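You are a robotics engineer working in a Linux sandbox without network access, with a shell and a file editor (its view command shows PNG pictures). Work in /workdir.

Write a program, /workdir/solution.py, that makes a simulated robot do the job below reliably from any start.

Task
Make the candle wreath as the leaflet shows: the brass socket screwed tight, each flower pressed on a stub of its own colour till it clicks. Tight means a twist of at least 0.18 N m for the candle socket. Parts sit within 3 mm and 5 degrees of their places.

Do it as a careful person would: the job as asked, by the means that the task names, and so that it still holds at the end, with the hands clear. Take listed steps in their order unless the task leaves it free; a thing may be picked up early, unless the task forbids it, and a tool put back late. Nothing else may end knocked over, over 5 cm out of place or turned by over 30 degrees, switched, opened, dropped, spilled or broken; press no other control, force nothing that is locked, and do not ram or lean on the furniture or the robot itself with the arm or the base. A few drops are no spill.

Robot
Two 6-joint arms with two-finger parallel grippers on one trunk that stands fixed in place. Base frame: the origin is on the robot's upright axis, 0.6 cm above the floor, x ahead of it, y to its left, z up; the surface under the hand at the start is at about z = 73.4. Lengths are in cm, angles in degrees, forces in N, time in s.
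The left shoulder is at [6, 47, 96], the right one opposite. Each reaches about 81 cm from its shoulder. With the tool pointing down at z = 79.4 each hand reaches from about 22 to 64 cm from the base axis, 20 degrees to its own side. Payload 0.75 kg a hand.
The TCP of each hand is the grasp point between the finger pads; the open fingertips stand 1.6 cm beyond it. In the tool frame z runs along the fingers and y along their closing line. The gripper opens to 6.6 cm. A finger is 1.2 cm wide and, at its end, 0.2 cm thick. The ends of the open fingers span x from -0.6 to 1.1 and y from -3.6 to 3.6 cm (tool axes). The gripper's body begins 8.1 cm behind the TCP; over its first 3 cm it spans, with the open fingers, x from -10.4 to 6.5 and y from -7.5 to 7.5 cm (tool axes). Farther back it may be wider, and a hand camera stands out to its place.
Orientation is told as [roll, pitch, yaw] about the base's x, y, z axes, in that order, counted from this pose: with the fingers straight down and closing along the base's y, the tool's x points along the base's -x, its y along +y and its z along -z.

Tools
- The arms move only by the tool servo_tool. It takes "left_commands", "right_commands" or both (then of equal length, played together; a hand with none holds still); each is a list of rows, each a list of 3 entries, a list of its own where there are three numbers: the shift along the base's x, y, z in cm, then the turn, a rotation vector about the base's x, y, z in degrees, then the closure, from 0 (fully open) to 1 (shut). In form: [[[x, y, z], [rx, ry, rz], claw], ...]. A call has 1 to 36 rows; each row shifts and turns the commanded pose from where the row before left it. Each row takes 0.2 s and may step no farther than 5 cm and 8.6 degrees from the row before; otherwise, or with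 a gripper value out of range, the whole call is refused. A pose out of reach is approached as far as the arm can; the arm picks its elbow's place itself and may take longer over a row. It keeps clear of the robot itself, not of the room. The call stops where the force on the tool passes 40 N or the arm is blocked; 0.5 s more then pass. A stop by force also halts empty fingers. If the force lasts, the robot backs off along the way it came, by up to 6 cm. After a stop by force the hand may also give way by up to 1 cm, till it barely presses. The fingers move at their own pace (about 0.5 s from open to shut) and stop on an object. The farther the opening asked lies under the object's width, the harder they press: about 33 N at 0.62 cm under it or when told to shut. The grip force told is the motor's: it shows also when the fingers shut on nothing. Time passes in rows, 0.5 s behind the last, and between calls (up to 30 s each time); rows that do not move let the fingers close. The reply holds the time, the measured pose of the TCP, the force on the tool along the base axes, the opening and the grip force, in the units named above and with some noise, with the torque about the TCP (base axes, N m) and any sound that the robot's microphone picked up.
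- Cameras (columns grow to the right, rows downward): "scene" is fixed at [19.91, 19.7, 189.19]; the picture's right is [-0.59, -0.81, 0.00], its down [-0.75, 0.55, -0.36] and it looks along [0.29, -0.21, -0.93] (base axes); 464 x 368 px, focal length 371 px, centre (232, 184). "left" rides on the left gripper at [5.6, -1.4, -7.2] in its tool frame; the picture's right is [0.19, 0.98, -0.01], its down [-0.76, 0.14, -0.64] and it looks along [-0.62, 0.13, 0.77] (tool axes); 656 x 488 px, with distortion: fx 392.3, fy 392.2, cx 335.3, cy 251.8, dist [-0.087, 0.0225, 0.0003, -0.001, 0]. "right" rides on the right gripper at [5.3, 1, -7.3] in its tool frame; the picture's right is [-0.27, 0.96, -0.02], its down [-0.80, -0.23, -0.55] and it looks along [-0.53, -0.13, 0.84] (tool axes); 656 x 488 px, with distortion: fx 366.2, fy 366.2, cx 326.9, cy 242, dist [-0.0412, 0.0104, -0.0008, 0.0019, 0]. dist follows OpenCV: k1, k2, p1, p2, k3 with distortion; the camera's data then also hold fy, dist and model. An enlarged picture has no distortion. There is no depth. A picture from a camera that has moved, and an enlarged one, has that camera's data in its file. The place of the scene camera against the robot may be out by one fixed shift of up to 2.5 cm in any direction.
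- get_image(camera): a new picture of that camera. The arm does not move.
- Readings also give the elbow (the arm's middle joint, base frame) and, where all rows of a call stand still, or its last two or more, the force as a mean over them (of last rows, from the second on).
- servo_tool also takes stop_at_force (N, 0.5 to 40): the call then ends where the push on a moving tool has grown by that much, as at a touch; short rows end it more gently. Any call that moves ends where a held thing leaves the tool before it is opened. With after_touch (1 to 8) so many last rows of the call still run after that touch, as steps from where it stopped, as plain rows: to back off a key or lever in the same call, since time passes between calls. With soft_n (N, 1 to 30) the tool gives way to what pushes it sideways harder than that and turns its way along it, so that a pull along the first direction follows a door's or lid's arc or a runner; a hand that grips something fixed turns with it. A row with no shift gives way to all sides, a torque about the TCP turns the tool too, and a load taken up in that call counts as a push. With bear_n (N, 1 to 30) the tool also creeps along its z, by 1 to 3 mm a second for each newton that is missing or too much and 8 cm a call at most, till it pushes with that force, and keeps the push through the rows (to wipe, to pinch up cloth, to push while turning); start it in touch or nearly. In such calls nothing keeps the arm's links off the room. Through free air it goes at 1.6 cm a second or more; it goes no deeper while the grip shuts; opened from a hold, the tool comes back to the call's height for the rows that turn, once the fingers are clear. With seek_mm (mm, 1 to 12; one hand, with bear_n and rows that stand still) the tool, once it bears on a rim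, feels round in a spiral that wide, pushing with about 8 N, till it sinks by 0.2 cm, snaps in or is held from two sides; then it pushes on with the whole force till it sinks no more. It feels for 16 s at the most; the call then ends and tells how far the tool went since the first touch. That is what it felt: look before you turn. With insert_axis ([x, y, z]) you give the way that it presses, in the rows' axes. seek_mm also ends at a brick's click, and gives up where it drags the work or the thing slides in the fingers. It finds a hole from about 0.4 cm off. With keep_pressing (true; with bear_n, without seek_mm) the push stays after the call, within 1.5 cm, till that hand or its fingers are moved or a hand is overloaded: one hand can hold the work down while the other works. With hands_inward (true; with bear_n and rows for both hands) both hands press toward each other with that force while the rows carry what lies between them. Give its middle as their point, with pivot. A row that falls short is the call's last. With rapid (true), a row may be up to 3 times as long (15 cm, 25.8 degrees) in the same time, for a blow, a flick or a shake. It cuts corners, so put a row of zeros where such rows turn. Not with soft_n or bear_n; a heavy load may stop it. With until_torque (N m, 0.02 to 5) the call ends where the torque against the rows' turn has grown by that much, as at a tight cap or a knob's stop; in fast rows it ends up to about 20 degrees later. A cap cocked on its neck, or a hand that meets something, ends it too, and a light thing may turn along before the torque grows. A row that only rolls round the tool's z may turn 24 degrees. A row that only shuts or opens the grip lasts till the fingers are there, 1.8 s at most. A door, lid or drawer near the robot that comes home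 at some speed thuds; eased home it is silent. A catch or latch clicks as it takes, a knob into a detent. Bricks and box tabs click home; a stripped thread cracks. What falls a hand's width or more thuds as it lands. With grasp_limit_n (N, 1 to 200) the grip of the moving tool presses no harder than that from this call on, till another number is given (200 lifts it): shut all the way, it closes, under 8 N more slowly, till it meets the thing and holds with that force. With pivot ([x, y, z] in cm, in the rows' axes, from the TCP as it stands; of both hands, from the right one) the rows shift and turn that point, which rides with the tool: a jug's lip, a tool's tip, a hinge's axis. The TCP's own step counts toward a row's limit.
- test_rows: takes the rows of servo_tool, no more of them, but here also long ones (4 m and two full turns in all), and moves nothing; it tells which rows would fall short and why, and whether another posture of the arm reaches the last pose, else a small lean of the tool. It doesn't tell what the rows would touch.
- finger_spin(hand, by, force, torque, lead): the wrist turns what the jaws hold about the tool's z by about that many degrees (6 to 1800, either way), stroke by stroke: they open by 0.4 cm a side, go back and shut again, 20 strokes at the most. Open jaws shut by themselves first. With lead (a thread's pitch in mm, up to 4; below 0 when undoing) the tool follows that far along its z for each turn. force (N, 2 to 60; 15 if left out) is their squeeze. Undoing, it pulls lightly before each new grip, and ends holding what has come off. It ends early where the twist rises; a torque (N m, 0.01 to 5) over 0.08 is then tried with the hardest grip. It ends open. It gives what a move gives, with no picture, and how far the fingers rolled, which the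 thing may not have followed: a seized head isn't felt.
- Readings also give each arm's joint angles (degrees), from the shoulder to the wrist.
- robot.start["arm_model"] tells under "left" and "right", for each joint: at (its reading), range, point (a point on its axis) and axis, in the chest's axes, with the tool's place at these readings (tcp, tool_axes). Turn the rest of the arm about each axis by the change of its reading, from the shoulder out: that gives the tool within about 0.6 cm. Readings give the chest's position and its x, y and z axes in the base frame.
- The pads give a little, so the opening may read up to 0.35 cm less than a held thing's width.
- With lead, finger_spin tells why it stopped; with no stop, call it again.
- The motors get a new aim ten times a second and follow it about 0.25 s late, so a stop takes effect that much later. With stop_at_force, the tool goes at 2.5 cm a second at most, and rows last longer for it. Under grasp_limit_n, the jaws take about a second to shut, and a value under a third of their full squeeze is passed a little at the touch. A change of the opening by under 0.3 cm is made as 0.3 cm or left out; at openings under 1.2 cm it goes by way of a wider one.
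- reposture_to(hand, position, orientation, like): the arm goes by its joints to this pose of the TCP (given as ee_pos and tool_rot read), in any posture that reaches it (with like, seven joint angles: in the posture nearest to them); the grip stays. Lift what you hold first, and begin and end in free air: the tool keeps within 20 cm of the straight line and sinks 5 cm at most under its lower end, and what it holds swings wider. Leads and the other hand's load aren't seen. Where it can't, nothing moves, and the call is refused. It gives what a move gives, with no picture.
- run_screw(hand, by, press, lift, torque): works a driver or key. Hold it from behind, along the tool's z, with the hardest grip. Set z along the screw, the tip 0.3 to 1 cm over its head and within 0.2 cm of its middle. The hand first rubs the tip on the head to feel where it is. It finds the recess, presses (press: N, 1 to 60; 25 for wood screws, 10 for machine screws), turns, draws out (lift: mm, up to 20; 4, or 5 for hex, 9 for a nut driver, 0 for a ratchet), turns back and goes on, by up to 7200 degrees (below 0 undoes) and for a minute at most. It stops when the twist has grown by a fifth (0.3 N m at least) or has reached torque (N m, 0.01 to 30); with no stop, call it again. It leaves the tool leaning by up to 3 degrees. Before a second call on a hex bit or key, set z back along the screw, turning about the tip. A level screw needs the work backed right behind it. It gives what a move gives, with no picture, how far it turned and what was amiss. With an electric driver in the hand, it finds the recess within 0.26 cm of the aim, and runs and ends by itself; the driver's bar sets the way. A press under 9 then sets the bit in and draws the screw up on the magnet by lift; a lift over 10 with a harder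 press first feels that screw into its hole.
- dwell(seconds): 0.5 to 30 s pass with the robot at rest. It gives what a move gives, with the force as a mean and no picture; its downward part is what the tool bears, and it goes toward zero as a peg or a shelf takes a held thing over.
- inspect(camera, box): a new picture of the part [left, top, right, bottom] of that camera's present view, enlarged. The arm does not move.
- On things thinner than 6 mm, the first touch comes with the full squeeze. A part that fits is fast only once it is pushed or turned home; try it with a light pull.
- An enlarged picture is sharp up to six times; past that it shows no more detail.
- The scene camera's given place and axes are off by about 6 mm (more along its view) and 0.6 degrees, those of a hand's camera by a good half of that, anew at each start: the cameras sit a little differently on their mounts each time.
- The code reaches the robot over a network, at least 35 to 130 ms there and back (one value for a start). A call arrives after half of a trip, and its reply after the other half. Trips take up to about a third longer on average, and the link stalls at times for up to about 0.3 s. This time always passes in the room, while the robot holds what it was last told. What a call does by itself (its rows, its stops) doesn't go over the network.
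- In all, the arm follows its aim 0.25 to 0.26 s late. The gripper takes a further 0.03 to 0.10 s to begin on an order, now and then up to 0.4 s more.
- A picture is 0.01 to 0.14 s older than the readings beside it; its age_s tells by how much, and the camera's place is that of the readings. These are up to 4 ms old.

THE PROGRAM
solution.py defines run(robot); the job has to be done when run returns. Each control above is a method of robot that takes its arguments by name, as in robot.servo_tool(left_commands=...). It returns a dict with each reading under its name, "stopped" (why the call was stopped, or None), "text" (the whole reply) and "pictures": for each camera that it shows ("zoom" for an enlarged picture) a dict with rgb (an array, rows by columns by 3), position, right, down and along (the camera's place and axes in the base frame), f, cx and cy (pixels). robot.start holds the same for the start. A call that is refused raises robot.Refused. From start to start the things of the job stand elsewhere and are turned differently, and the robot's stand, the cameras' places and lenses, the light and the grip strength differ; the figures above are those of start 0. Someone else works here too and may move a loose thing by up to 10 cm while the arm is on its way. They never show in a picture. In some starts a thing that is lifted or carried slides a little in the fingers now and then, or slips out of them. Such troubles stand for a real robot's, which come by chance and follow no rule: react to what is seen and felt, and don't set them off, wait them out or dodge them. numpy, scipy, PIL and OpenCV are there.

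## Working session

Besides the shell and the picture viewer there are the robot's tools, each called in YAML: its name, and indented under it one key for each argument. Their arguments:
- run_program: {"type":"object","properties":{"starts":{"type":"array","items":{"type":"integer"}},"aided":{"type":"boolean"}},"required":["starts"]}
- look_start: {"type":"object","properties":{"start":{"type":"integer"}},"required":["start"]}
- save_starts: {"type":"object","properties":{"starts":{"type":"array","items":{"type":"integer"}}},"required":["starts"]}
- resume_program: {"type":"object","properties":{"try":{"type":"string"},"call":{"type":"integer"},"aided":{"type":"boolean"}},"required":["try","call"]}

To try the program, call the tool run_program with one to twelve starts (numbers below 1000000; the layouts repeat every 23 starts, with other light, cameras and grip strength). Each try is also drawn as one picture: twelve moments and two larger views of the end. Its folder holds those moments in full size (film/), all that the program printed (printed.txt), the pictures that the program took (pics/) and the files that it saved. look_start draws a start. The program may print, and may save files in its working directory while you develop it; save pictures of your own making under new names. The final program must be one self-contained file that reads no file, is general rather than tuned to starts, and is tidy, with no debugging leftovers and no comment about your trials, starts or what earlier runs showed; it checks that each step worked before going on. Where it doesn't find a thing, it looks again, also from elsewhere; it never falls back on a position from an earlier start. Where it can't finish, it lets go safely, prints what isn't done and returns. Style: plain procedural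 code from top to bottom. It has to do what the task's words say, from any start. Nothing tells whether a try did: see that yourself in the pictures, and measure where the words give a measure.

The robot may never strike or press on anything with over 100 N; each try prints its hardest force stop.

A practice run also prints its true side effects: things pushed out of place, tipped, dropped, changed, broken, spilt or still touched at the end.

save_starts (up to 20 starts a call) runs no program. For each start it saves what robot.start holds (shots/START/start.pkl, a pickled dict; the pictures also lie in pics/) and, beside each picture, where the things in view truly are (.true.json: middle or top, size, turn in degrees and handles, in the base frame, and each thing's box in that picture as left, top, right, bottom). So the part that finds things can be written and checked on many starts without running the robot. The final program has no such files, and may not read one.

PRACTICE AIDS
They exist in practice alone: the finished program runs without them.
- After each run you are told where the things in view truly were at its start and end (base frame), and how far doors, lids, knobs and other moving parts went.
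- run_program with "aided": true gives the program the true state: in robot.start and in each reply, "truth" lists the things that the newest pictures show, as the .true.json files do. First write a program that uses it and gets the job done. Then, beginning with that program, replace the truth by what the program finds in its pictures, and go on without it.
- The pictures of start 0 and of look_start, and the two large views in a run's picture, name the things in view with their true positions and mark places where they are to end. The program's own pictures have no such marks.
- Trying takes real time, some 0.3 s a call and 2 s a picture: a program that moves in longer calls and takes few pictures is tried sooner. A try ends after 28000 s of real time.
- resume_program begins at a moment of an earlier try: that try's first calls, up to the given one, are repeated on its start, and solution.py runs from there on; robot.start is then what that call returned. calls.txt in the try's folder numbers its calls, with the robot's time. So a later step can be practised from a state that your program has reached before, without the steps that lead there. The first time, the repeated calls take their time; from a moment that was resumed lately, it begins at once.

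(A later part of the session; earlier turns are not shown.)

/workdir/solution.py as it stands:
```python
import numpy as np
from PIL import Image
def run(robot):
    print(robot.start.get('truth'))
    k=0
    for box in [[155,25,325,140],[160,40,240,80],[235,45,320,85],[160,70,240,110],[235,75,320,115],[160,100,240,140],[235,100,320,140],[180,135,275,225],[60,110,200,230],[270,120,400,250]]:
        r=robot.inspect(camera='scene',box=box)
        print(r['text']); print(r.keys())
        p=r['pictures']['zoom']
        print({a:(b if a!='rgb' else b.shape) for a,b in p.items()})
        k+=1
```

```bash
cd /workdir && cat > tmp/t1.py <<'EOF'
import json,sys,pickle
for s in map(int,sys.argv[1:]):
    d=json.load(open(f'shots/{s}/pics/000_scene.true.json'))
    st=pickle.load(open(f'shots/{s}/start.pkl','rb'))
    print('start',s,len(d['things']),st['left_ee_pos'],st['right_ee_pos'],st['pictures']['scene']['position'],st['pictures']['scene']['f'])
    print('  '+'; '.join(f"{t['name'].split()[0][:4]}{t['name'].split()[-1][:3]} {t['centre'][0]},{t['centre'][1]},{t['centre'][2]} y{t['yaw']:.0f}"+(f" TILT{t['tilt']}" if t['tilt'] else '') for t in d['things']))
    print('   ',{t['name'].split()[-1]:t['size'] for t in d['things']})
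EOF
python3 tmp/t1.py 0 23 46 1 24 47 6 29 52 7 30 53
```

```text
start 0 16 [34.63, 6.31, 98.47] [39.05, -24.31, 105.11] [ 19.91  19.7  189.19] 370.9
  leafarc 68.5,41.7,75.2 y121 TILT10; leafarc 62.1,20.5,75.6 y-134; leafarc 67.9,-24.6,75.6 y-17; leafarc 73.6,-40.1,74.5 y86; brasrin 42.0,24.7,75.1 y8; battcan 36.6,-6.1,77.3 y55; cleachi 48.9,-27.4,79.5 y79; purpbow 47.0,31.5,76.8 y-97; pinkflo 37.4,10.6,75.0 y-128; yellflo 38.9,-34.2,75.0 y-61; pinkflo 57.4,-39.6,76.0 y176; yellflo 39.1,-17.7,75.0 y48; pinkflo 48.3,-36.0,76.0 y-27; yellflo 39.6,40.6,76.0 y147; pinkflo 50.9,46.3,75.0 y167; yellflo 56.4,23.8,76.0 y-147
    {'arc': [13.1, 5.1, 2.1], 'ring': [5.6, 5.6, 1.2], 'candle': [2.1, 2.1, 7.7], 'chimney': [4.8, 4.8, 10.1], 'bow': [5.8, 1.2, 4.5], 'flower': [3.8, 3.7, 3.1]}
start 23 16 [33.77, 10.11, 104.22] [34.02, -24.14, 107.6] [ 15.13  18.49 188.11] 372.2
  leafarc 68.5,41.7,75.2 y121 TILT10; leafarc 62.1,20.5,75.6 y-134; leafarc 67.9,-24.6,75.6 y-17; leafarc 73.6,-40.1,74.5 y86; brasrin 42.0,24.7,75.1 y8; battcan 36.6,-6.1,77.3 y55; cleachi 48.9,-27.4,79.5 y79; purpbow 47.0,31.5,76.8 y-97; pinkflo 37.4,10.6,75.0 y-128; yellflo 38.9,-34.2,75.0 y-61; pinkflo 57.4,-39.6,76.0 y176; yellflo 39.1,-17.7,75.0 y48; pinkflo 48.3,-36.0,76.0 y-27; yellflo 39.6,40.6,76.0 y147; pinkflo 50.9,46.3,75.0 y167; yellflo 56.4,23.8,76.0 y-147
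    {'arc': [13.1, 5.1, 2.1], 'ring': [5.6, 5.6, 1.2], 'candle': [2.1, 2.1, 7.7], 'chimney': [4.8, 4.8, 10.1], 'bow': [5.8, 1.2, 4.5], 'flower': [3.8, 3.7, 3.1]}
start 46 16 [34.76, 5.44, 95.71] [39.07, -25.66, 101.38] [ 17.77  -1.47 190.63] 448.5
  leafarc 68.5,41.7,75.2 y121 TILT10; leafarc 62.1,20.5,75.6 y-134; leafarc 67.9,-24.6,75.6 y-17; leafarc 73.6,-40.1,74.5 y86; brasrin 42.0,24.7,75.1 y8; battcan 36.6,-6.1,77.3 y55; cleachi 48.9,-27.4,79.5 y79; purpbow 47.0,31.5,76.8 y-97; pinkflo 37.4,10.6,75.0 y-128; yellflo 38.9,-34.2,75.0 y-61; pinkflo 57.4,-39.6,76.0 y176; yellflo 39.1,-17.7,75.0 y48; pinkflo 48.3,-36.0,76.0 y-27; yellflo 39.6,40.6,76.0 y147; pinkflo 50.9,46.3,75.0 y167; yellflo 56.4,23.8,76.0 y-147
    {'arc': [13.1, 5.1, 2.1], 'ring': [5.6, 5.6, 1.2], 'candle': [2.1, 2.1, 7.7], 'chimney': [4.8, 4.8, 10.1], 'bow': [5.8, 1.2, 4.5], 'flower': [3.8, 3.7, 3.1]}
start 1 16 [32.9, 12.77, 99.73] [31.54, -15.79, 108.6] [ 16.19   6.45 217.71] 505.5
  leafarc 77.5,39.7,76.8 y103; leafarc 74.2,22.3,76.8 y-48; leafarc 69.0,-11.7,76.8 y-46; leafarc 70.7,-34.2,76.8 y9; brasrin 36.4,25.5,75.3 y-32; battcan 44.9,0.9,78.6 y-93; cleachi 47.2,-33.5,80.9 y58; purpbow 60.1,50.3,76.4 y-80 TILT90; pinkflo 51.8,44.1,77.3 y20; yellflo 59.5,26.9,77.3 y175; pinkflo 47.7,22.4,76.2 y173; yellflo 48.2,-8.7,77.3 y-46; pinkflo 52.9,-21.0,77.3 y162; yellflo 57.5,-38.7,76.2 y171; pinkflo 72.8,52.2,76.2 y-10; yellflo 44.9,-28.1,77.3 y56
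    {'arc': [13.4, 5.3, 2.2], 'ring': [5.7, 5.7, 1.3], 'candle': [2.2, 2.2, 7.8], 'chimney': [4.9, 4.9, 10.3], 'bow': [5.9, 1.3, 4.6], 'flower': [3.9, 3.8, 3.1]}
start 24 16 [33.32, 11.53, 99.81] [30.36, -18.02, 110.1] [ 18.48  22.61 217.52] 505.5
  leafarc 77.5,39.7,76.8 y103; leafarc 74.2,22.3,76.8 y-48; leafarc 69.0,-11.7,76.8 y-46; leafarc 70.7,-34.2,76.8 y9; brasrin 36.4,25.5,75.3 y-32; battcan 44.9,0.9,78.6 y-93; cleachi 47.2,-33.5,80.9 y58; purpbow 60.1,50.3,76.4 y-80 TILT90; pinkflo 51.8,44.1,77.3 y20; yellflo 59.5,26.9,77.3 y175; pinkflo 47.7,22.4,76.2 y173; yellflo 48.2,-8.7,77.3 y-46; pinkflo 52.9,-21.0,77.3 y162; yellflo 57.5,-38.7,76.2 y171; pinkflo 72.8,52.2,76.2 y-10; yellflo 44.9,-28.1,77.3 y56
    {'arc': [13.4, 5.3, 2.2], 'ring': [5.7, 5.7, 1.3], 'candle': [2.2, 2.2, 7.8], 'chimney': [4.9, 4.9, 10.3], 'bow': [5.9, 1.3, 4.6], 'flower': [3.9, 3.8, 3.1]}
start 47 16 [27.57, 8.73, 107.77] [32.11, -14.59, 104.59] [ 30.61  33.35 182.9 ] 396.6
  leafarc 77.5,39.7,76.8 y103; leafarc 74.2,22.3,76.8 y-48; leafarc 69.0,-11.7,76.8 y-46; leafarc 70.7,-34.2,76.8 y9; brasrin 36.4,25.5,75.3 y-32; battcan 44.9,0.9,78.6 y-93; cleachi 47.2,-33.5,80.9 y58; purpbow 60.1,50.3,76.4 y-80 TILT90; pinkflo 51.8,44.1,77.3 y20; yellflo 59.5,26.9,77.3 y175; pinkflo 47.7,22.4,76.2 y173; yellflo 48.2,-8.7,77.3 y-46; pinkflo 52.9,-21.0,77.3 y162; yellflo 57.5,-38.7,76.2 y171; pinkflo 72.8,52.2,76.2 y-10; yellflo 44.9,-28.1,77.3 y56
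    {'arc': [13.4, 5.3, 2.2], 'ring': [5.7, 5.7, 1.3], 'candle': [2.2, 2.2, 7.8], 'chimney': [4.9, 4.9, 10.3], 'bow': [5.9, 1.3, 4.6], 'flower': [3.9, 3.8, 3.1]}
start 6 16 [34.8, 5.55, 101.16] [33.84, -32.87, 105.92] [  2.28  15.32 219.24] 505.5
  leafarc 69.4,41.3,76.6 y104 TILT18; leafarc 63.3,19.1,76.9 y-104; leafarc 64.4,-17.1,76.9 y-136; leafarc 65.9,-42.0,76.9 y-164; brasrin 59.2,49.4,75.5 y157; battcan 52.3,-48.8,78.7 y131; cleachi 43.2,-40.5,80.9 y12; purpbow 58.3,38.6,76.5 y-26 TILT90; pinkflo 37.7,30.8,76.4 y-117; yellflo 42.8,-20.6,77.4 y95; pinkflo 38.9,23.2,76.4 y-142; yellflo 36.7,-27.4,76.4 y-135; pinkflo 50.4,-17.7,77.4 y-124; yellflo 47.4,22.5,77.4 y-131; pinkflo 45.1,47.7,76.4 y-102 TILT180; yellflo 53.1,-38.2,77.4 y-119
    {'arc': [13.1, 5.1, 2.1], 'ring': [5.6, 5.6, 1.2], 'candle': [2.1, 2.1, 7.7], 'chimney': [4.8, 4.8, 10.1], 'bow': [5.8, 1.2, 4.5], 'flower': [3.8, 3.7, 3.1]}
start 29 16 [28.38, 5.27, 105.2] [32.99, -25.67, 105.49] [ 14.01 -58.92 165.16] 394.6
  leafarc 69.4,41.3,76.6 y104 TILT18; leafarc 63.3,19.1,76.9 y-104; leafarc 64.4,-17.1,76.9 y-136; leafarc 65.9,-42.0,76.9 y-164; brasrin 59.2,49.5,75.5 y157; battcan 52.3,-48.8,78.7 y131; cleachi 43.2,-40.5,80.9 y12; purpbow 58.3,38.6,76.5 y-26 TILT90; pinkflo 37.7,30.8,76.4 y-117; yellflo 42.8,-20.5,77.4 y95; pinkflo 38.9,23.2,76.4 y-142; yellflo 36.7,-27.4,76.4 y-135; pinkflo 50.4,-17.7,77.4 y-124; yellflo 47.4,22.5,77.4 y-131; pinkflo 45.1,47.8,76.4 y-102 TILT180; yellflo 53.1,-38.2,77.4 y-119
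    {'arc': [13.1, 5.1, 2.1], 'ring': [5.6, 5.6, 1.2], 'candle': [2.1, 2.1, 7.7], 'chimney': [4.8, 4.8, 10.1], 'bow': [5.8, 1.2, 4.5], 'flower': [3.8, 3.7, 3.1]}
start 52 16 [28.81, 0.69, 103.83] [41.8, -33.13, 107.28] [ 10.08 -90.24 184.38] 505.5
  leafarc 69.4,41.3,76.6 y104 TILT18; leafarc 63.3,19.1,76.9 y-104; leafarc 64.4,-17.1,76.9 y-136; leafarc 65.9,-42.0,76.9 y-164; brasrin 59.2,49.4,75.5 y157; battcan 52.3,-48.8,78.7 y131; cleachi 43.2,-40.5,80.9 y12; purpbow 58.3,38.6,76.5 y-26 TILT90; pinkflo 37.7,30.8,76.4 y-117; yellflo 42.8,-20.6,77.4 y95; pinkflo 38.9,23.2,76.4 y-142; yellflo 36.7,-27.4,76.4 y-135; pinkflo 50.4,-17.7,77.4 y-124; yellflo 47.4,22.5,77.4 y-131; pinkflo 45.1,47.7,76.4 y-102 TILT180; yellflo 53.1,-38.2,77.4 y-119
    {'arc': [13.1, 5.1, 2.1], 'ring': [5.6, 5.6, 1.2], 'candle': [2.1, 2.1, 7.7], 'chimney': [4.8, 4.8, 10.1], 'bow': [5.8, 1.2, 4.5], 'flower': [3.8, 3.7, 3.1]}
start 7 16 [35.15, 0.77, 99.36] [38.4, -42.41, 103.45] [  8.05 -10.61 221.73] 505.5
  leafarc 59.4,27.1,75.9 y85; leafarc 60.4,12.2,75.9 y81; leafarc 66.4,-23.3,75.9 y-52; leafarc 76.5,-39.3,74.8 y-61; brasrin 45.5,16.3,75.4 y-64; battcan 38.6,-8.0,77.5 y128; cleachi 49.3,-41.0,79.7 y124; purpbow 68.5,32.9,76.0 y1; pinkflo 67.9,24.6,75.3 y-72; yellflo 53.0,-47.3,76.3 y-153; pinkflo 39.7,40.4,75.3 y128 TILT61; yellflo 39.0,-21.5,75.3 y118; pinkflo 45.1,-47.6,76.3 y-168; yellflo 39.0,-43.2,75.3 y-73; pinkflo 51.0,38.1,75.3 y-21; yellflo 49.4,7.8,76.3 y-63
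    {'arc': [12.7, 5.0, 2.0], 'ring': [5.4, 5.4, 1.2], 'candle': [2.0, 2.0, 7.4], 'chimney': [4.7, 4.7, 9.8], 'bow': [5.6, 1.2, 4.4], 'flower': [3.7, 3.6, 3.0]}
start 30 16 [28.69, 2.58, 105.35] [36.16, -31.94, 105.24] [ 10.53 -23.7  221.04] 505.5
  leafarc 59.4,27.1,75.9 y85; leafarc 60.4,12.2,75.9 y81; leafarc 66.4,-23.3,75.9 y-52; leafarc 76.5,-39.3,74.8 y-61; brasrin 45.5,16.3,75.4 y-64; battcan 38.6,-8.0,77.5 y128; cleachi 49.3,-41.0,79.7 y124; purpbow 68.5,32.9,76.0 y1; pinkflo 67.9,24.6,75.3 y-72; yellflo 53.0,-47.3,76.3 y-153; pinkflo 39.7,40.4,75.3 y128 TILT61; yellflo 39.0,-21.5,75.3 y118; pinkflo 45.1,-47.6,76.3 y-168; yellflo 39.0,-43.2,75.3 y-73; pinkflo 51.0,38.1,75.3 y-21; yellflo 49.4,7.8,76.3 y-63
    {'arc': [12.7, 5.0, 2.0], 'ring': [5.4, 5.4, 1.2], 'candle': [2.0, 2.0, 7.4], 'chimney': [4.7, 4.7, 9.8], 'bow': [5.6, 1.2, 4.4], 'flower': [3.7, 3.6, 3.0]}
start 53 16 [39.54, 60.43, 95.04] [32.26, -31.29, 106.04] [ 19.88 -15.27 194.45] 441.5
  leafarc 59.4,27.1,75.9 y85; leafarc 60.4,12.2,75.9 y81; leafarc 66.4,-23.3,75.9 y-52; leafarc 76.5,-39.3,74.8 y-61; brasrin 45.5,16.3,75.4 y-64; battcan 38.6,-8.0,77.5 y128; cleachi 49.3,-41.0,79.7 y124; purpbow 68.5,32.9,76.0 y1; pinkflo 67.9,24.6,75.3 y-72; yellflo 53.0,-47.3,76.3 y-153; pinkflo 39.7,40.4,75.3 y128 TILT61; yellflo 39.0,-21.5,75.3 y118; pinkflo 45.1,-47.6,76.3 y-168; yellflo 39.0,-43.2,75.3 y-73; pinkflo 51.0,38.1,75.3 y-21; yellflo 49.4,7.8,76.3 y-63
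    {'arc': [12.7, 5.0, 2.0], 'ring': [5.4, 5.4, 1.2], 'candle': [2.0, 2.0, 7.4], 'chimney': [4.7, 4.7, 9.8], 'bow': [5.6, 1.2, 4.4], 'flower': [3.7, 3.6, 3.0]}
```

```bash
cd /workdir && python3 tmp/t1.py 2 3 4 5 8 9 10 11; python3 -c "
import pickle,glob,numpy as np
for f in sorted(glob.glob('shots/*/start.pkl'),key=lambda s:int(s.split('/')[1])):
    st=pickle.load(open(f,'rb')); p=st['pictures']
    print(f.split('/')[1],p['scene']['position'],p['scene']['f'],p['scene']['rgb'].shape,p['left']['f'],p['right']['f'],p['left']['rgb'].shape,st['left_ee_pos'],st['right_ee_pos'],st['left_tool_rot'],st['chest position'])
"
```

```text
start 2 16 [38.02, 64.1, 103.49] [46.05, -32.65, 98.93] [  8.54  11.2  196.93] 332.2
  leafarc 38.8,28.4,76.0 y88 TILT10; leafarc 72.9,17.8,76.1 y45 TILT8; leafarc 58.1,-34.0,76.6 y70; leafarc 62.8,-51.3,76.6 y132; brasrin 48.8,14.8,76.1 y-172; battcan 32.3,-25.9,78.3 y-147; cleachi 35.9,-43.1,80.6 y120; purpbow 51.8,28.9,76.1 y125 TILT90; pinkflo 39.0,-36.0,77.1 y-42; yellflo 61.0,8.7,77.1 y73; pinkflo 36.8,-1.1,76.0 y-76; yellflo 35.2,-18.6,76.0 y-143; pinkflo 63.2,28.3,77.1 y153; yellflo 32.9,-55.1,76.0 y155; pinkflo 62.9,20.3,77.1 y-128; yellflo 45.0,-53.2,77.1 y172
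    {'arc': [13.4, 5.3, 2.2], 'ring': [5.7, 5.7, 1.3], 'candle': [2.2, 2.2, 7.9], 'chimney': [4.9, 4.9, 10.3], 'bow': [5.9, 1.3, 4.6], 'flower': [3.9, 3.8, 3.1]}
start 3 16 [39.24, 13.99, 96.76] [27.37, -9.03, 106.57] [  5.91  31.32 212.93] 505.5
  leafarc 54.5,46.4,76.6 y52; leafarc 49.4,30.8,76.6 y-17; leafarc 66.7,-16.3,76.6 y102; leafarc 65.7,-29.5,76.6 y14; brasrin 34.8,17.5,75.1 y119; battcan 46.5,-27.5,79.5 y-157; cleachi 36.1,-30.4,79.7 y150; purpbow 60.2,25.9,76.2 y72 TILT90; pinkflo 67.0,44.1,77.1 y-91; yellflo 39.1,-1.9,76.0 y29; pinkflo 45.7,-37.8,77.1 y-60; yellflo 38.1,-13.6,76.0 y176; pinkflo 39.5,41.3,76.0 y-56; yellflo 47.0,45.1,77.1 y126; pinkflo 77.3,40.5,76.0 y176; yellflo 54.2,-24.6,77.1 y64
    {'arc': [13.6, 5.3, 2.2], 'ring': [5.8, 5.8, 1.3], 'candle': [2.2, 2.2, 8.0], 'chimney': [5.0, 5.0, 10.5], 'bow': [6.0, 1.3, 4.7], 'flower': [4.0, 3.9, 3.2]}
start 4 16 [34.12, 8.89, 101.64] [30.96, -17.01, 108.22] [ 17.68 -15.93 185.12] 406.2
  leafarc 47.9,34.1,75.9 y180; leafarc 61.9,8.6,77.0 y-124; leafarc 60.9,-29.9,77.0 y-91; leafarc 66.8,-43.9,77.0 y141; brasrin 45.8,14.6,76.5 y-29; battcan 36.4,-42.0,78.6 y36; cleachi 45.2,-44.4,80.9 y90; purpbow 61.0,34.3,77.1 y-79; pinkflo 41.7,-31.9,77.4 y80; yellflo 36.5,-4.7,76.4 y-54; pinkflo 38.8,25.8,76.4 y0; yellflo 50.8,-32.1,77.4 y115; pinkflo 71.4,30.2,76.4 y-136; yellflo 49.2,-55.5,76.4 y63; pinkflo 69.7,19.0,76.4 y-22; yellflo 49.6,8.6,77.4 y-30
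    {'arc': [12.9, 5.0, 2.1], 'ring': [5.5, 5.5, 1.2], 'candle': [2.1, 2.1, 7.5], 'chimney': [4.7, 4.7, 9.9], 'bow': [5.7, 1.2, 4.4], 'flower': [3.8, 3.7, 3.0]}
start 5 16 [35.13, 22.6, 101.14] [33.53, -10.75, 103.31] [-11.66 123.9  203.6 ] 505.5
  leafarc 64.3,41.0,76.9 y-122; leafarc 64.0,22.5,76.9 y-65; leafarc 63.3,-11.2,76.9 y-104; leafarc 71.0,-37.8,75.9 y-160; brasrin 41.5,25.0,76.5 y63; battcan 39.5,4.7,78.6 y155; cleachi 41.3,-26.7,80.8 y138; purpbow 73.8,36.8,77.1 y145; pinkflo 50.7,33.6,77.4 y-164; yellflo 59.3,30.7,77.4 y-23; pinkflo 48.9,50.6,76.4 y-153; yellflo 42.1,-37.3,76.4 y4; pinkflo 59.7,53.0,76.4 y4; yellflo 57.6,-38.9,76.4 y26; pinkflo 48.5,-35.4,77.4 y-14; yellflo 41.9,-11.2,77.4 y-156
    {'arc': [12.9, 5.0, 2.1], 'ring': [5.5, 5.5, 1.2], 'candle': [2.1, 2.1, 7.5], 'chimney': [4.7, 4.7, 9.9], 'bow': [5.7, 1.2, 4.4], 'flower': [3.8, 3.7, 3.0]}
start 8 16 [31.84, 15.29, 102.39] [32.56, -13.35, 99.82] [ -3.16  11.21 216.24] 505.5
  leafarc 71.5,47.5,75.8 y144; leafarc 65.4,24.4,75.8 y120; leafarc 64.8,-13.7,75.8 y-139; leafarc 66.6,-34.9,75.8 y135; brasrin 54.5,26.5,75.3 y-21; battcan 39.0,-23.0,77.6 y-142; cleachi 51.1,-19.5,79.9 y14; purpbow 75.7,36.5,75.9 y-91; pinkflo 58.4,47.0,76.3 y155; yellflo 39.9,-2.8,75.2 y43; pinkflo 44.9,30.0,76.3 y152; yellflo 50.3,-40.4,75.2 y20; pinkflo 45.6,41.7,76.3 y14; yellflo 62.8,-25.9,76.3 y-122; pinkflo 65.5,38.7,76.3 y-172; yellflo 57.9,-40.6,75.2 y89
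    {'arc': [13.7, 5.4, 2.2], 'ring': [5.8, 5.8, 1.3], 'candle': [2.2, 2.2, 8.0], 'chimney': [5.0, 5.0, 10.5], 'bow': [6.0, 1.3, 4.7], 'flower': [4.0, 3.9, 3.2]}
start 9 16 [28.56, 3.75, 104.94] [39.44, -36.8, 100.85] [ 24.25  24.31 184.09] 339.5
  leafarc 66.8,30.4,75.6 y-133; leafarc 64.2,6.3,75.6 y-94; leafarc 63.4,-31.5,75.6 y-60; leafarc 66.6,-48.3,75.6 y-95; brasrin 44.5,9.2,75.2 y70; battcan 48.0,-46.5,78.5 y-76; cleachi 58.4,-53.3,79.7 y-68; purpbow 57.9,36.7,75.8 y164; pinkflo 71.6,20.8,75.0 y-99; yellflo 34.5,-22.7,75.0 y-168; pinkflo 47.7,19.6,76.1 y39; yellflo 38.9,-35.2,76.1 y170; pinkflo 38.9,19.4,75.0 y-120; yellflo 36.3,-53.6,75.0 y3; pinkflo 52.4,27.4,76.1 y97; yellflo 51.8,-27.7,76.1 y-43
    {'arc': [13.5, 5.3, 2.2], 'ring': [5.7, 5.7, 1.3], 'candle': [2.2, 2.2, 7.9], 'chimney': [4.9, 4.9, 10.3], 'bow': [5.9, 1.3, 4.6], 'flower': [3.9, 3.8, 3.2]}
start 10 16 [32.07, 14.81, 105.7] [33.96, -9.31, 101.75] [ 25.67  12.96 189.29] 369.8
  leafarc 69.0,51.9,75.7 y-171 TILT14; leafarc 65.1,28.8,76.0 y-70; leafarc 65.5,-10.7,76.0 y123; leafarc 67.7,-33.9,76.0 y-127; brasrin 50.3,42.9,75.6 y-161; battcan 40.8,-11.7,77.8 y-93; cleachi 35.4,-22.7,76.3 y91 TILT90; purpbow 38.7,30.6,76.2 y51; pinkflo 49.2,-25.4,76.5 y153; yellflo 57.0,23.5,76.5 y11; pinkflo 36.9,43.6,75.5 y-119; yellflo 51.9,-38.8,75.5 y26; pinkflo 39.4,22.9,75.5 y54; yellflo 42.0,-27.5,75.5 y-108; pinkflo 72.3,40.8,75.5 y151; yellflo 57.6,-25.5,76.5 y78
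    {'arc': [13.2, 5.2, 2.1], 'ring': [5.6, 5.6, 1.3], 'candle': [2.1, 2.1, 7.7], 'chimney': [4.8, 4.8, 10.1], 'bow': [5.8, 1.3, 4.5], 'flower': [3.9, 3.8, 3.1]}
start 11 16 [27.58, 8.53, 107.47] [31.73, -15.44, 104.41] [ 21.74 -13.74 186.27] 408.6
  leafarc 74.5,37.6,75.7 y102; leafarc 63.2,23.8,76.7 y42; leafarc 69.1,-11.3,76.7 y109; leafarc 74.0,-31.7,76.7 y-124; brasrin 31.9,38.4,75.3 y-138; battcan 42.3,-10.3,78.4 y-165; cleachi 49.0,-19.0,80.6 y-111; purpbow 56.2,44.8,76.3 y159 TILT90; pinkflo 51.7,50.4,76.2 y95; yellflo 40.7,1.4,76.2 y-56; pinkflo 42.9,44.3,77.2 y-124; yellflo 51.1,-28.1,77.2 y-162; pinkflo 61.3,-11.7,77.2 y-61; yellflo 42.2,32.3,77.2 y-8; pinkflo 57.8,53.2,76.2 y180; yellflo 58.5,-38.6,76.2 y117
    {'arc': [12.7, 5.0, 2.0], 'ring': [5.4, 5.4, 1.2], 'candle': [2.0, 2.0, 7.4], 'chimney': [4.6, 4.6, 9.7], 'bow': [5.6, 1.2, 4.4], 'flower': [3.7, 3.6, 3.0]}
0 [ 19.91  19.7  189.19] 370.9 (368, 464, 3) 392.3 366.2 (488, 656, 3) [34.63, 6.31, 98.47] [39.05, -24.31, 105.11] [0.7, 0.5, -0.4] [-0.01, 0.01, 96.01]
1 [ 16.19   6.45 217.71] 505.5 (368, 464, 3) 385.1 406.1 (488, 656, 3) [32.9, 12.77, 99.73] [31.54, -15.79, 108.6] [0.8, 0.6, -0.2] [0.01, 0.0, 96.01]
2 [  8.54  11.2  196.93] 332.2 (368, 464, 3) 362.4 384.0 (488, 656, 3) [38.02, 64.1, 103.49] [46.05, -32.65, 98.93] [-0.7, 1.4, 0.2] [-0.01, -0.01, 96.0]
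3 [  5.91  31.32 212.93] 505.5 (368, 464, 3) 413.0 421.1 (488, 656, 3) [39.24, 13.99, 96.76] [27.37, -9.03, 106.57] [0.8, 0.7, -0.3] [0.01, -0.0, 95.99]
4 [ 17.68 -15.93 185.12] 406.2 (368, 464, 3) 429.7 388.7 (488, 656, 3) [34.12, 8.89, 101.64] [30.96, -17.01, 108.22] [0.8, 0.6, -0.3] [0.0, 0.01, 96.01]
5 [-11.66 123.9  203.6 ] 505.5 (368, 464, 3) 402.4 389.1 (488, 656, 3) [35.13, 22.6, 101.14] [33.53, -10.75, 103.31] [0.7, 0.7, -0.2] [-0.02, -0.01, 96.0]
6 [  2.28  15.32 219.24] 505.5 (368, 464, 3) 429.1 397.0 (488, 656, 3) [34.8, 5.55, 101.16] [33.84, -32.87, 105.92] [0.9, 0.6, -0.2] [0.01, 0.01, 95.99]
7 [  8.05 -10.61 221.73] 505.5 (368, 464, 3) 432.6 430.6 (488, 656, 3) [35.15, 0.77, 99.36] [38.4, -42.41, 103.45] [0.8, 0.7, -0.4] [-0.02, 0.01, 95.98]
8 [ -3.16  11.21 216.24] 505.5 (368, 464, 3) 419.5 433.6 (488, 656, 3) [31.84, 15.29, 102.39] [32.56, -13.35, 99.82] [0.8, 0.6, -0.2] [-0.0, -0.02, 96.0]
9 [ 24.25  24.31 184.09] 339.5 (368, 464, 3) 404.8 363.6 (488, 656, 3) [28.56, 3.75, 104.94] [39.44, -36.8, 100.85] [0.9, 0.5, -0.2] [-0.0, -0.01, 95.98]
10 [ 25.67  12.96 189.29] 369.8 (368, 464, 3) 420.4 386.6 (488, 656, 3) [32.07, 14.81, 105.7] [33.96, -9.31, 101.75] [0.7, 0.6, -0.2] [0.0, -0.01, 96.0]
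11 [ 21.74 -13.74 186.27] 408.6 (368, 464, 3) 423.6 430.6 (488, 656, 3) [27.58, 8.53, 107.47] [31.73, -15.44, 104.41] [0.8, 0.4, -0.3] [-0.0, 0.0, 96.0]
23 [ 15.13  18.49 188.11] 372.2 (368, 464, 3) 377.0 419.2 (488, 656, 3) [33.77, 10.11, 104.22] [34.02, -24.14, 107.6] [0.8, 0.6, -0.3] [-0.0, 0.01, 96.0]
24 [ 18.48  22.61 217.52] 505.5 (368, 464, 3) 433.2 434.4 (488, 656, 3) [33.32, 11.53, 99.81] [30.36, -18.02, 110.1] [0.8, 0.6, -0.2] [0.01, -0.0, 96.0]
25 [ -1.25  11.22 216.63] 501.0 (368, 464, 3) 446.2 434.0 (488, 656, 3) [34.54, 6.63, 100.31] [35.16, -29.46, 108.47] [0.9, 0.7, -0.3] [-0.01, -0.03, 95.99]
26 [ 16.07  -1.12 181.6 ] 386.1 (368, 464, 3) 410.6 372.8 (488, 656, 3) [32.87, 12.89, 100.3] [33.3, -11.37, 102.38] [0.7, 0.5, -0.2] [0.01, -0.0, 95.99]
27 [ 23.83 -33.24 183.88] 387.8 (368, 464, 3) 414.4 379.9 (488, 656, 3) [27.81, 7.66, 105.87] [36.77, -19.6, 100.39] [0.8, 0.5, -0.2] [0.01, -0.02, 96.01]
28 [  4.44 -70.06 191.82] 480.6 (368, 464, 3) 412.5 374.6 (488, 656, 3) [39.58, 28.62, 106.11] [34.72, -5.94, 103.21] [0.6, 0.7, -0.1] [0.0, 0.02, 96.01]
29 [ 14.01 -58.92 165.16] 394.6 (368, 464, 3) 346.0 395.2 (488, 656, 3) [28.38, 5.27, 105.2] [32.99, -25.67, 105.49] [0.9, 0.5, -0.2] [-0.01, 0.04, 96.0]
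30 [ 10.53 -23.7  221.04] 505.5 (368, 464, 3) 423.3 442.6 (488, 656, 3) [28.69, 2.58, 105.35] [36.16, -31.94, 105.24] [0.9, 0.5, -0.3] [0.01, 0.0, 96.0]
31 [ 19.82  22.31 185.8 ] 402.7 (368, 464, 3) 409.1 381.8 (488, 656, 3) [32.58, 13.66, 105.86] [26.1, -12.21, 107.36] [0.8, 0.6, -0.2] [-0.0, 0.02, 96.0]
32 [  7.19 -47.14 216.05] 480.5 (368, 464, 3) 345.9 357.0 (488, 656, 3) [35.15, 0.41, 95.65] [34.42, -31.39, 105.37] [0.9, 0.6, -0.3] [0.01, -0.0, 95.99]
33 [ 24.82  29.74 186.45] 398.0 (368, 464, 3) 455.4 408.1 (488, 656, 3) [26.83, 10.7, 107.66] [38.61, -15.51, 96.27] [0.8, 0.5, -0.2] [-0.01, -0.0, 96.0]
34 [ 24.94  22.66 187.72] 406.0 (368, 464, 3) 428.0 395.2 (488, 656, 3) [32.98, 12.58, 100.75] [35.15, -22.46, 104.86] [0.7, 0.5, -0.3] [-0.01, -0.0, 95.99]
46 [ 17.77  -1.47 190.63] 448.5 (368, 464, 3) 437.2 451.4 (488, 656, 3) [34.76, 5.44, 95.71] [39.07, -25.66, 101.38] [0.8, 0.6, -0.3] [-0.01, -0.01, 96.02]
47 [ 30.61  33.35 182.9 ] 396.6 (368, 464, 3) 427.3 412.8 (488, 656, 3) [27.57, 8.73, 107.77] [32.11, -14.59, 104.59] [0.9, 0.5, -0.2] [-0.01, 0.01, 96.01]
52 [ 10.08 -90.24 184.38] 505.5 (368, 464, 3) 441.2 396.3 (488, 656, 3) [28.81, 0.69, 103.83] [41.8, -33.13, 107.28] [1.0, 0.4, -0.3] [-0.01, -0.01, 96.01]
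53 [ 19.88 -15.27 194.45] 441.5 (368, 464, 3) 403.3 415.3 (488, 656, 3) [39.54, 60.43, 95.04] [32.26, -31.29, 106.04] [-0.6, 1.5, 0.1] [-0.0, 0.0, 96.01]
```

```bash
cd /workdir && mkdir -p exp && cat > exp/base0.py <<'EOF'
import numpy as np, time, pickle
from scipy.spatial.transform import Rotation as Rot
DOWN=np.diag([-1.,1,-1])
S={}
def rotm(rpy): return Rot.from_euler('xyz',rpy,degrees=True).as_matrix()@DOWN
def upd(r):
    S.update({k:v for k,v in r.items() if k!='pictures'}); return r
def pose(h): return np.array(S[h+'_ee_pos']),rotm(S[h+'_tool_rot'])
def step(robot,h,dp,rv=(0,0,0),claw=0,v=4.,n=None,**kw):
    dp=np.array(dp,float); rv=np.array(rv,float)
    n=n or int(max(1,np.ceil(np.linalg.norm(dp)/v),np.ceil(np.linalg.norm(rv)/8)))
    t=time.time()
    r=upd(robot.servo_tool(**{h+'_commands':[[list(dp/n),list(rv/n),claw]]*n},**kw))
    print(h,'d',dp.round(2),rv.round(1),'->',r[h+'_ee_pos'],r[h+'_tool_rot'],'F',r[h+'_contact_force'],r[h+'_moment'],'w',r[h+'_gripper_width'],r['stopped'],'t',r['t'],'real %.1f'%(time.time()-t),list(r['pictures']))
    return r
def goto(robot,h,p,R,claw=0,**kw):
    p0,R0=pose(h)
    return step(robot,h,np.array(p)-p0,Rot.from_matrix(R@R0.T).as_rotvec(degrees=True),claw,**kw)
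EOF
cat exp/base0.py > solution.py; cat >> solution.py <<'EOF'
def run(robot):
    upd(robot.start)
    r=goto(robot,'left',[50,10,95],rotm([0,0,-30]))
    print(r['text']); print(r.keys())
    for i in range(3): step(robot,'left',[0,0,0])
    for d in ([.1,0,0],[-.1,0,0],[0,.1,0],[0,-.1,0],[0,0,.1],[0,0,-.1]):
        for i in range(6): step(robot,'left',d)
    for d in ([1,0,0],[-1,0,0],[0,1,0],[0,-1,0],[0,0,1],[0,0,-1]):
        for i in range(2): step(robot,'left',d)
    for d in ([1,0,0],[-1,0,0],[0,1,0],[0,-1,0],[0,0,1],[0,0,-1]):
        for i in range(3): step(robot,'left',[0,0,0],d)
    t=time.time(); r=robot.get_image(camera='left'); print(r['text'],r.keys(),time.time()-t)
    t=time.time(); r=robot.get_image(camera='scene'); print(r['text'],time.time()-t)
    t=time.time(); r=robot.inspect(camera='left',box=[200,100,400,250]); print(r['text'],time.time()-t,{a:(b if a!='rgb' else b.shape) for a,b in r['pictures']['zoom'].items()})
    r=robot.test_rows(left_commands=[[[40,0,0],[0,0,0],0]]); print(r)
    r=robot.dwell(seconds=1); print(r['text'])
EOF
```

```text
(no output)
```

run_program:
  starts: [1]

```text
start 1: the program ran to its end; ended at 59 s after 75 calls; force stops 0; side effects: none; picture: runs/004_start1/film.png
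truly, at the start (base frame, cm): leafy arc middle [77.5, 39.7, 76.8], turned 103.0 degrees; leafy arc middle [74.2, 22.3, 76.8], turned -48.0 degrees; leafy arc middle [69.0, -11.7, 76.8], turned -46.0 degrees; leafy arc middle [70.7, -34.2, 76.8], turned 9.0 degrees; brass drip ring middle [36.4, 25.5, 75.3], turned -32.0 degrees; battery candle middle [44.9, 0.9, 78.6], turned -93.0 degrees; clear chimney middle [47.2, -33.5, 80.9], turned 58.0 degrees; purple bow middle [60.1, 50.3, 76.4], turned -80.0 degrees; pink silk flower middle [51.8, 44.1, 77.3], turned 20.0 degrees; yellow silk flower middle [59.5, 26.9, 77.3], turned 175.0 degrees; pink silk flower middle [47.7, 22.4, 76.2], turned 173.0 degrees; yellow silk flower middle [48.2, -8.7, 77.3], turned -46.0 degrees; pink silk flower middle [52.9, -21.0, 77.3], turned 162.0 degrees; yellow silk flower middle [57.5, -38.7, 76.2], turned 171.0 degrees; pink silk flower middle [72.8, 52.2, 76.2], turned -10.0 degrees; yellow silk flower middle [44.9, -28.1, 77.3], turned 56.0 degrees
truly, at the end (base frame, cm): leafy arc middle [77.5, 39.7, 76.8], turned 103.0 degrees; leafy arc middle [74.2, 22.3, 76.8], turned -48.0 degrees; leafy arc middle [69.0, -11.7, 76.8], turned -46.0 degrees; leafy arc middle [70.7, -34.2, 76.8], turned 9.0 degrees; brass drip ring middle [36.4, 25.5, 75.3], turned -32.0 degrees; battery candle middle [44.9, 0.9, 78.6], turned -93.0 degrees; clear chimney middle [47.2, -33.5, 80.9], turned 58.0 degrees; purple bow middle [60.1, 50.3, 76.4], turned -80.0 degrees; pink silk flower middle [51.8, 44.1, 77.3], turned 20.0 degrees; yellow silk flower middle [59.5, 26.9, 77.3], turned 175.0 degrees; pink silk flower middle [47.7, 22.4, 76.2], turned 173.0 degrees; yellow silk flower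 middle [48.2, -8.7, 77.3], turned -46.0 degrees; pink silk flower middle [52.9, -21.0, 77.3], turned 162.0 degrees; yellow silk flower middle [57.5, -38.7, 76.2], turned 171.0 degrees; pink silk flower middle [72.8, 52.2, 76.2], turned -10.0 degrees; yellow silk flower middle [44.9, -28.1, 77.3], turned 56.0 degrees
.29, 93.35] [-0.6, 1.6, -29.7] F [12.9, -11.5, 0.4] [0.06, 0.2, 0.02] w 6.59 None t 52.3 real 0.6 []
left d [0. 0. 0.] [0. 0. 1.] -> [48.26, 10.3, 93.34] [-0.5, 1.6, -29.0] F [11.7, -9.7, 0.6] [-0.03, 0.06, 0.0] w 6.59 None t 53.2 real 0.5 []
left d [0. 0. 0.] [0. 0. 1.] -> [48.27, 10.32, 93.35] [-0.5, 1.6, -27.9] F [10.7, -10.0, 0.6] [-0.03, 0.07, -0.06] w 6.59 None t 54.0 real 0.4 []
left d [0. 0. 0.] [0. 0. 1.] -> [48.28, 10.32, 93.35] [-0.4, 1.6, -26.9] F [12.0, -10.0, 0.8] [-0.02, 0.08, -0.01] w 6.59 None t 54.8 real 0.4 []
left d [0. 0. 0.] [ 0.  0. -1.] -> [48.29, 10.33, 93.34] [-0.4, 1.6, -27.6] F [9.7, -7.8, 0.5] [-0.07, 0.02, 0.02] w 6.59 None t 55.5 real 0.4 []
left d [0. 0. 0.] [ 0.  0. -1.] -> [48.29, 10.36, 93.36] [-0.4, 1.6, -28.6] F [9.9, -7.8, 0.1] [-0.04, 0.06, 0.05] w 6.59 None t 56.3 real 0.4 []
left d [0. 0. 0.] [ 0.  0. -1.] -> [48.29, 10.36, 93.36] [-0.4, 1.6, -29.4] F [10.7, -8.8, 0.7] [-0.07, 0.04, -0.01] w 6.59 None t 57.1 real 0.5 []
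taken dict_keys(['stopped', 'text', 'taken', 'pictures']) 0.7325534820556641
taken 0.3657195568084717
3.19 times; it has an f, cx and cy of its own 0.6492917537689209 {'position': array([ 43.39,  11.97, 100.45]), 'right': array([ 0.2633,  0.9628, -0.0612]), 'down': array([ 0.7603, -0.1681,  0.6274]), 'along': array([ 0.5938, -0.2117, -0.7763]), 'f': 1227.3, 'cx': 449.2, 'cy': 476.1, 'age_s': 0.074, 'rgb': (489, 656, 3)}
{'stopped': None, 'text': 'left hand would fall short: row 1 (row 1: the arm is stretched; short by 38.0 cm and 0.0 degrees; no clear posture reaches the last pose from here)', 'left hand would fall short': 'row 1 (row 1: the arm is stretched; short by 38.0 cm and 0.0 degrees; no clear posture reaches the last pose from here)', 'pictures': {}}
t: 59.0
left_ee_pos: [48.29, 10.36, 93.37]
left_tool_rot: [-0.4, 1.6, -29.4]
left_contact_force: [9.1, -8.4, -0.5]
left_mean force: [10.14, -8.68, 0.2]
left_moment: [-0.09, 0.04, 0.02]
left_gripper_width: 6.59
left_finger_force: 0.0
left_joint angles: [40.7, 49.0, 0.0, 36.9, 0.7, 95.6, 11.3]
left_elbow: [26.1, 29.71, 111.21]
right_ee_pos: [31.51, -15.76, 108.6]
right_tool_rot: [-0.5, 0.6, 0.2]
right_contact_force: [0.1, -0.6, -0.1]
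right_mean force: [-0.64, -0.32, -0.26]
right_moment: [-0.01, -0.05, 0.01]
right_gripper_width: 6.59
right_finger_force: 0.1
right_joint angles: [50.7, 9.6, 0.0, 72.8, 0.1, 98.4, 50.5]
right_elbow: [12.9, -38.59, 124.6]
chest position: [0.01, 0.0, 96.01]
chest axes: [[1.0, 0.0, 0.0], [0.0, 1.0, 0.0], [0.0, 0.0, 1.0]]
```

```bash
cd /workdir; cat runs/003_start1/printed.txt | cut -c1-260
```

```text
cat: runs/003_start1/printed.txt: No such file or directory
```

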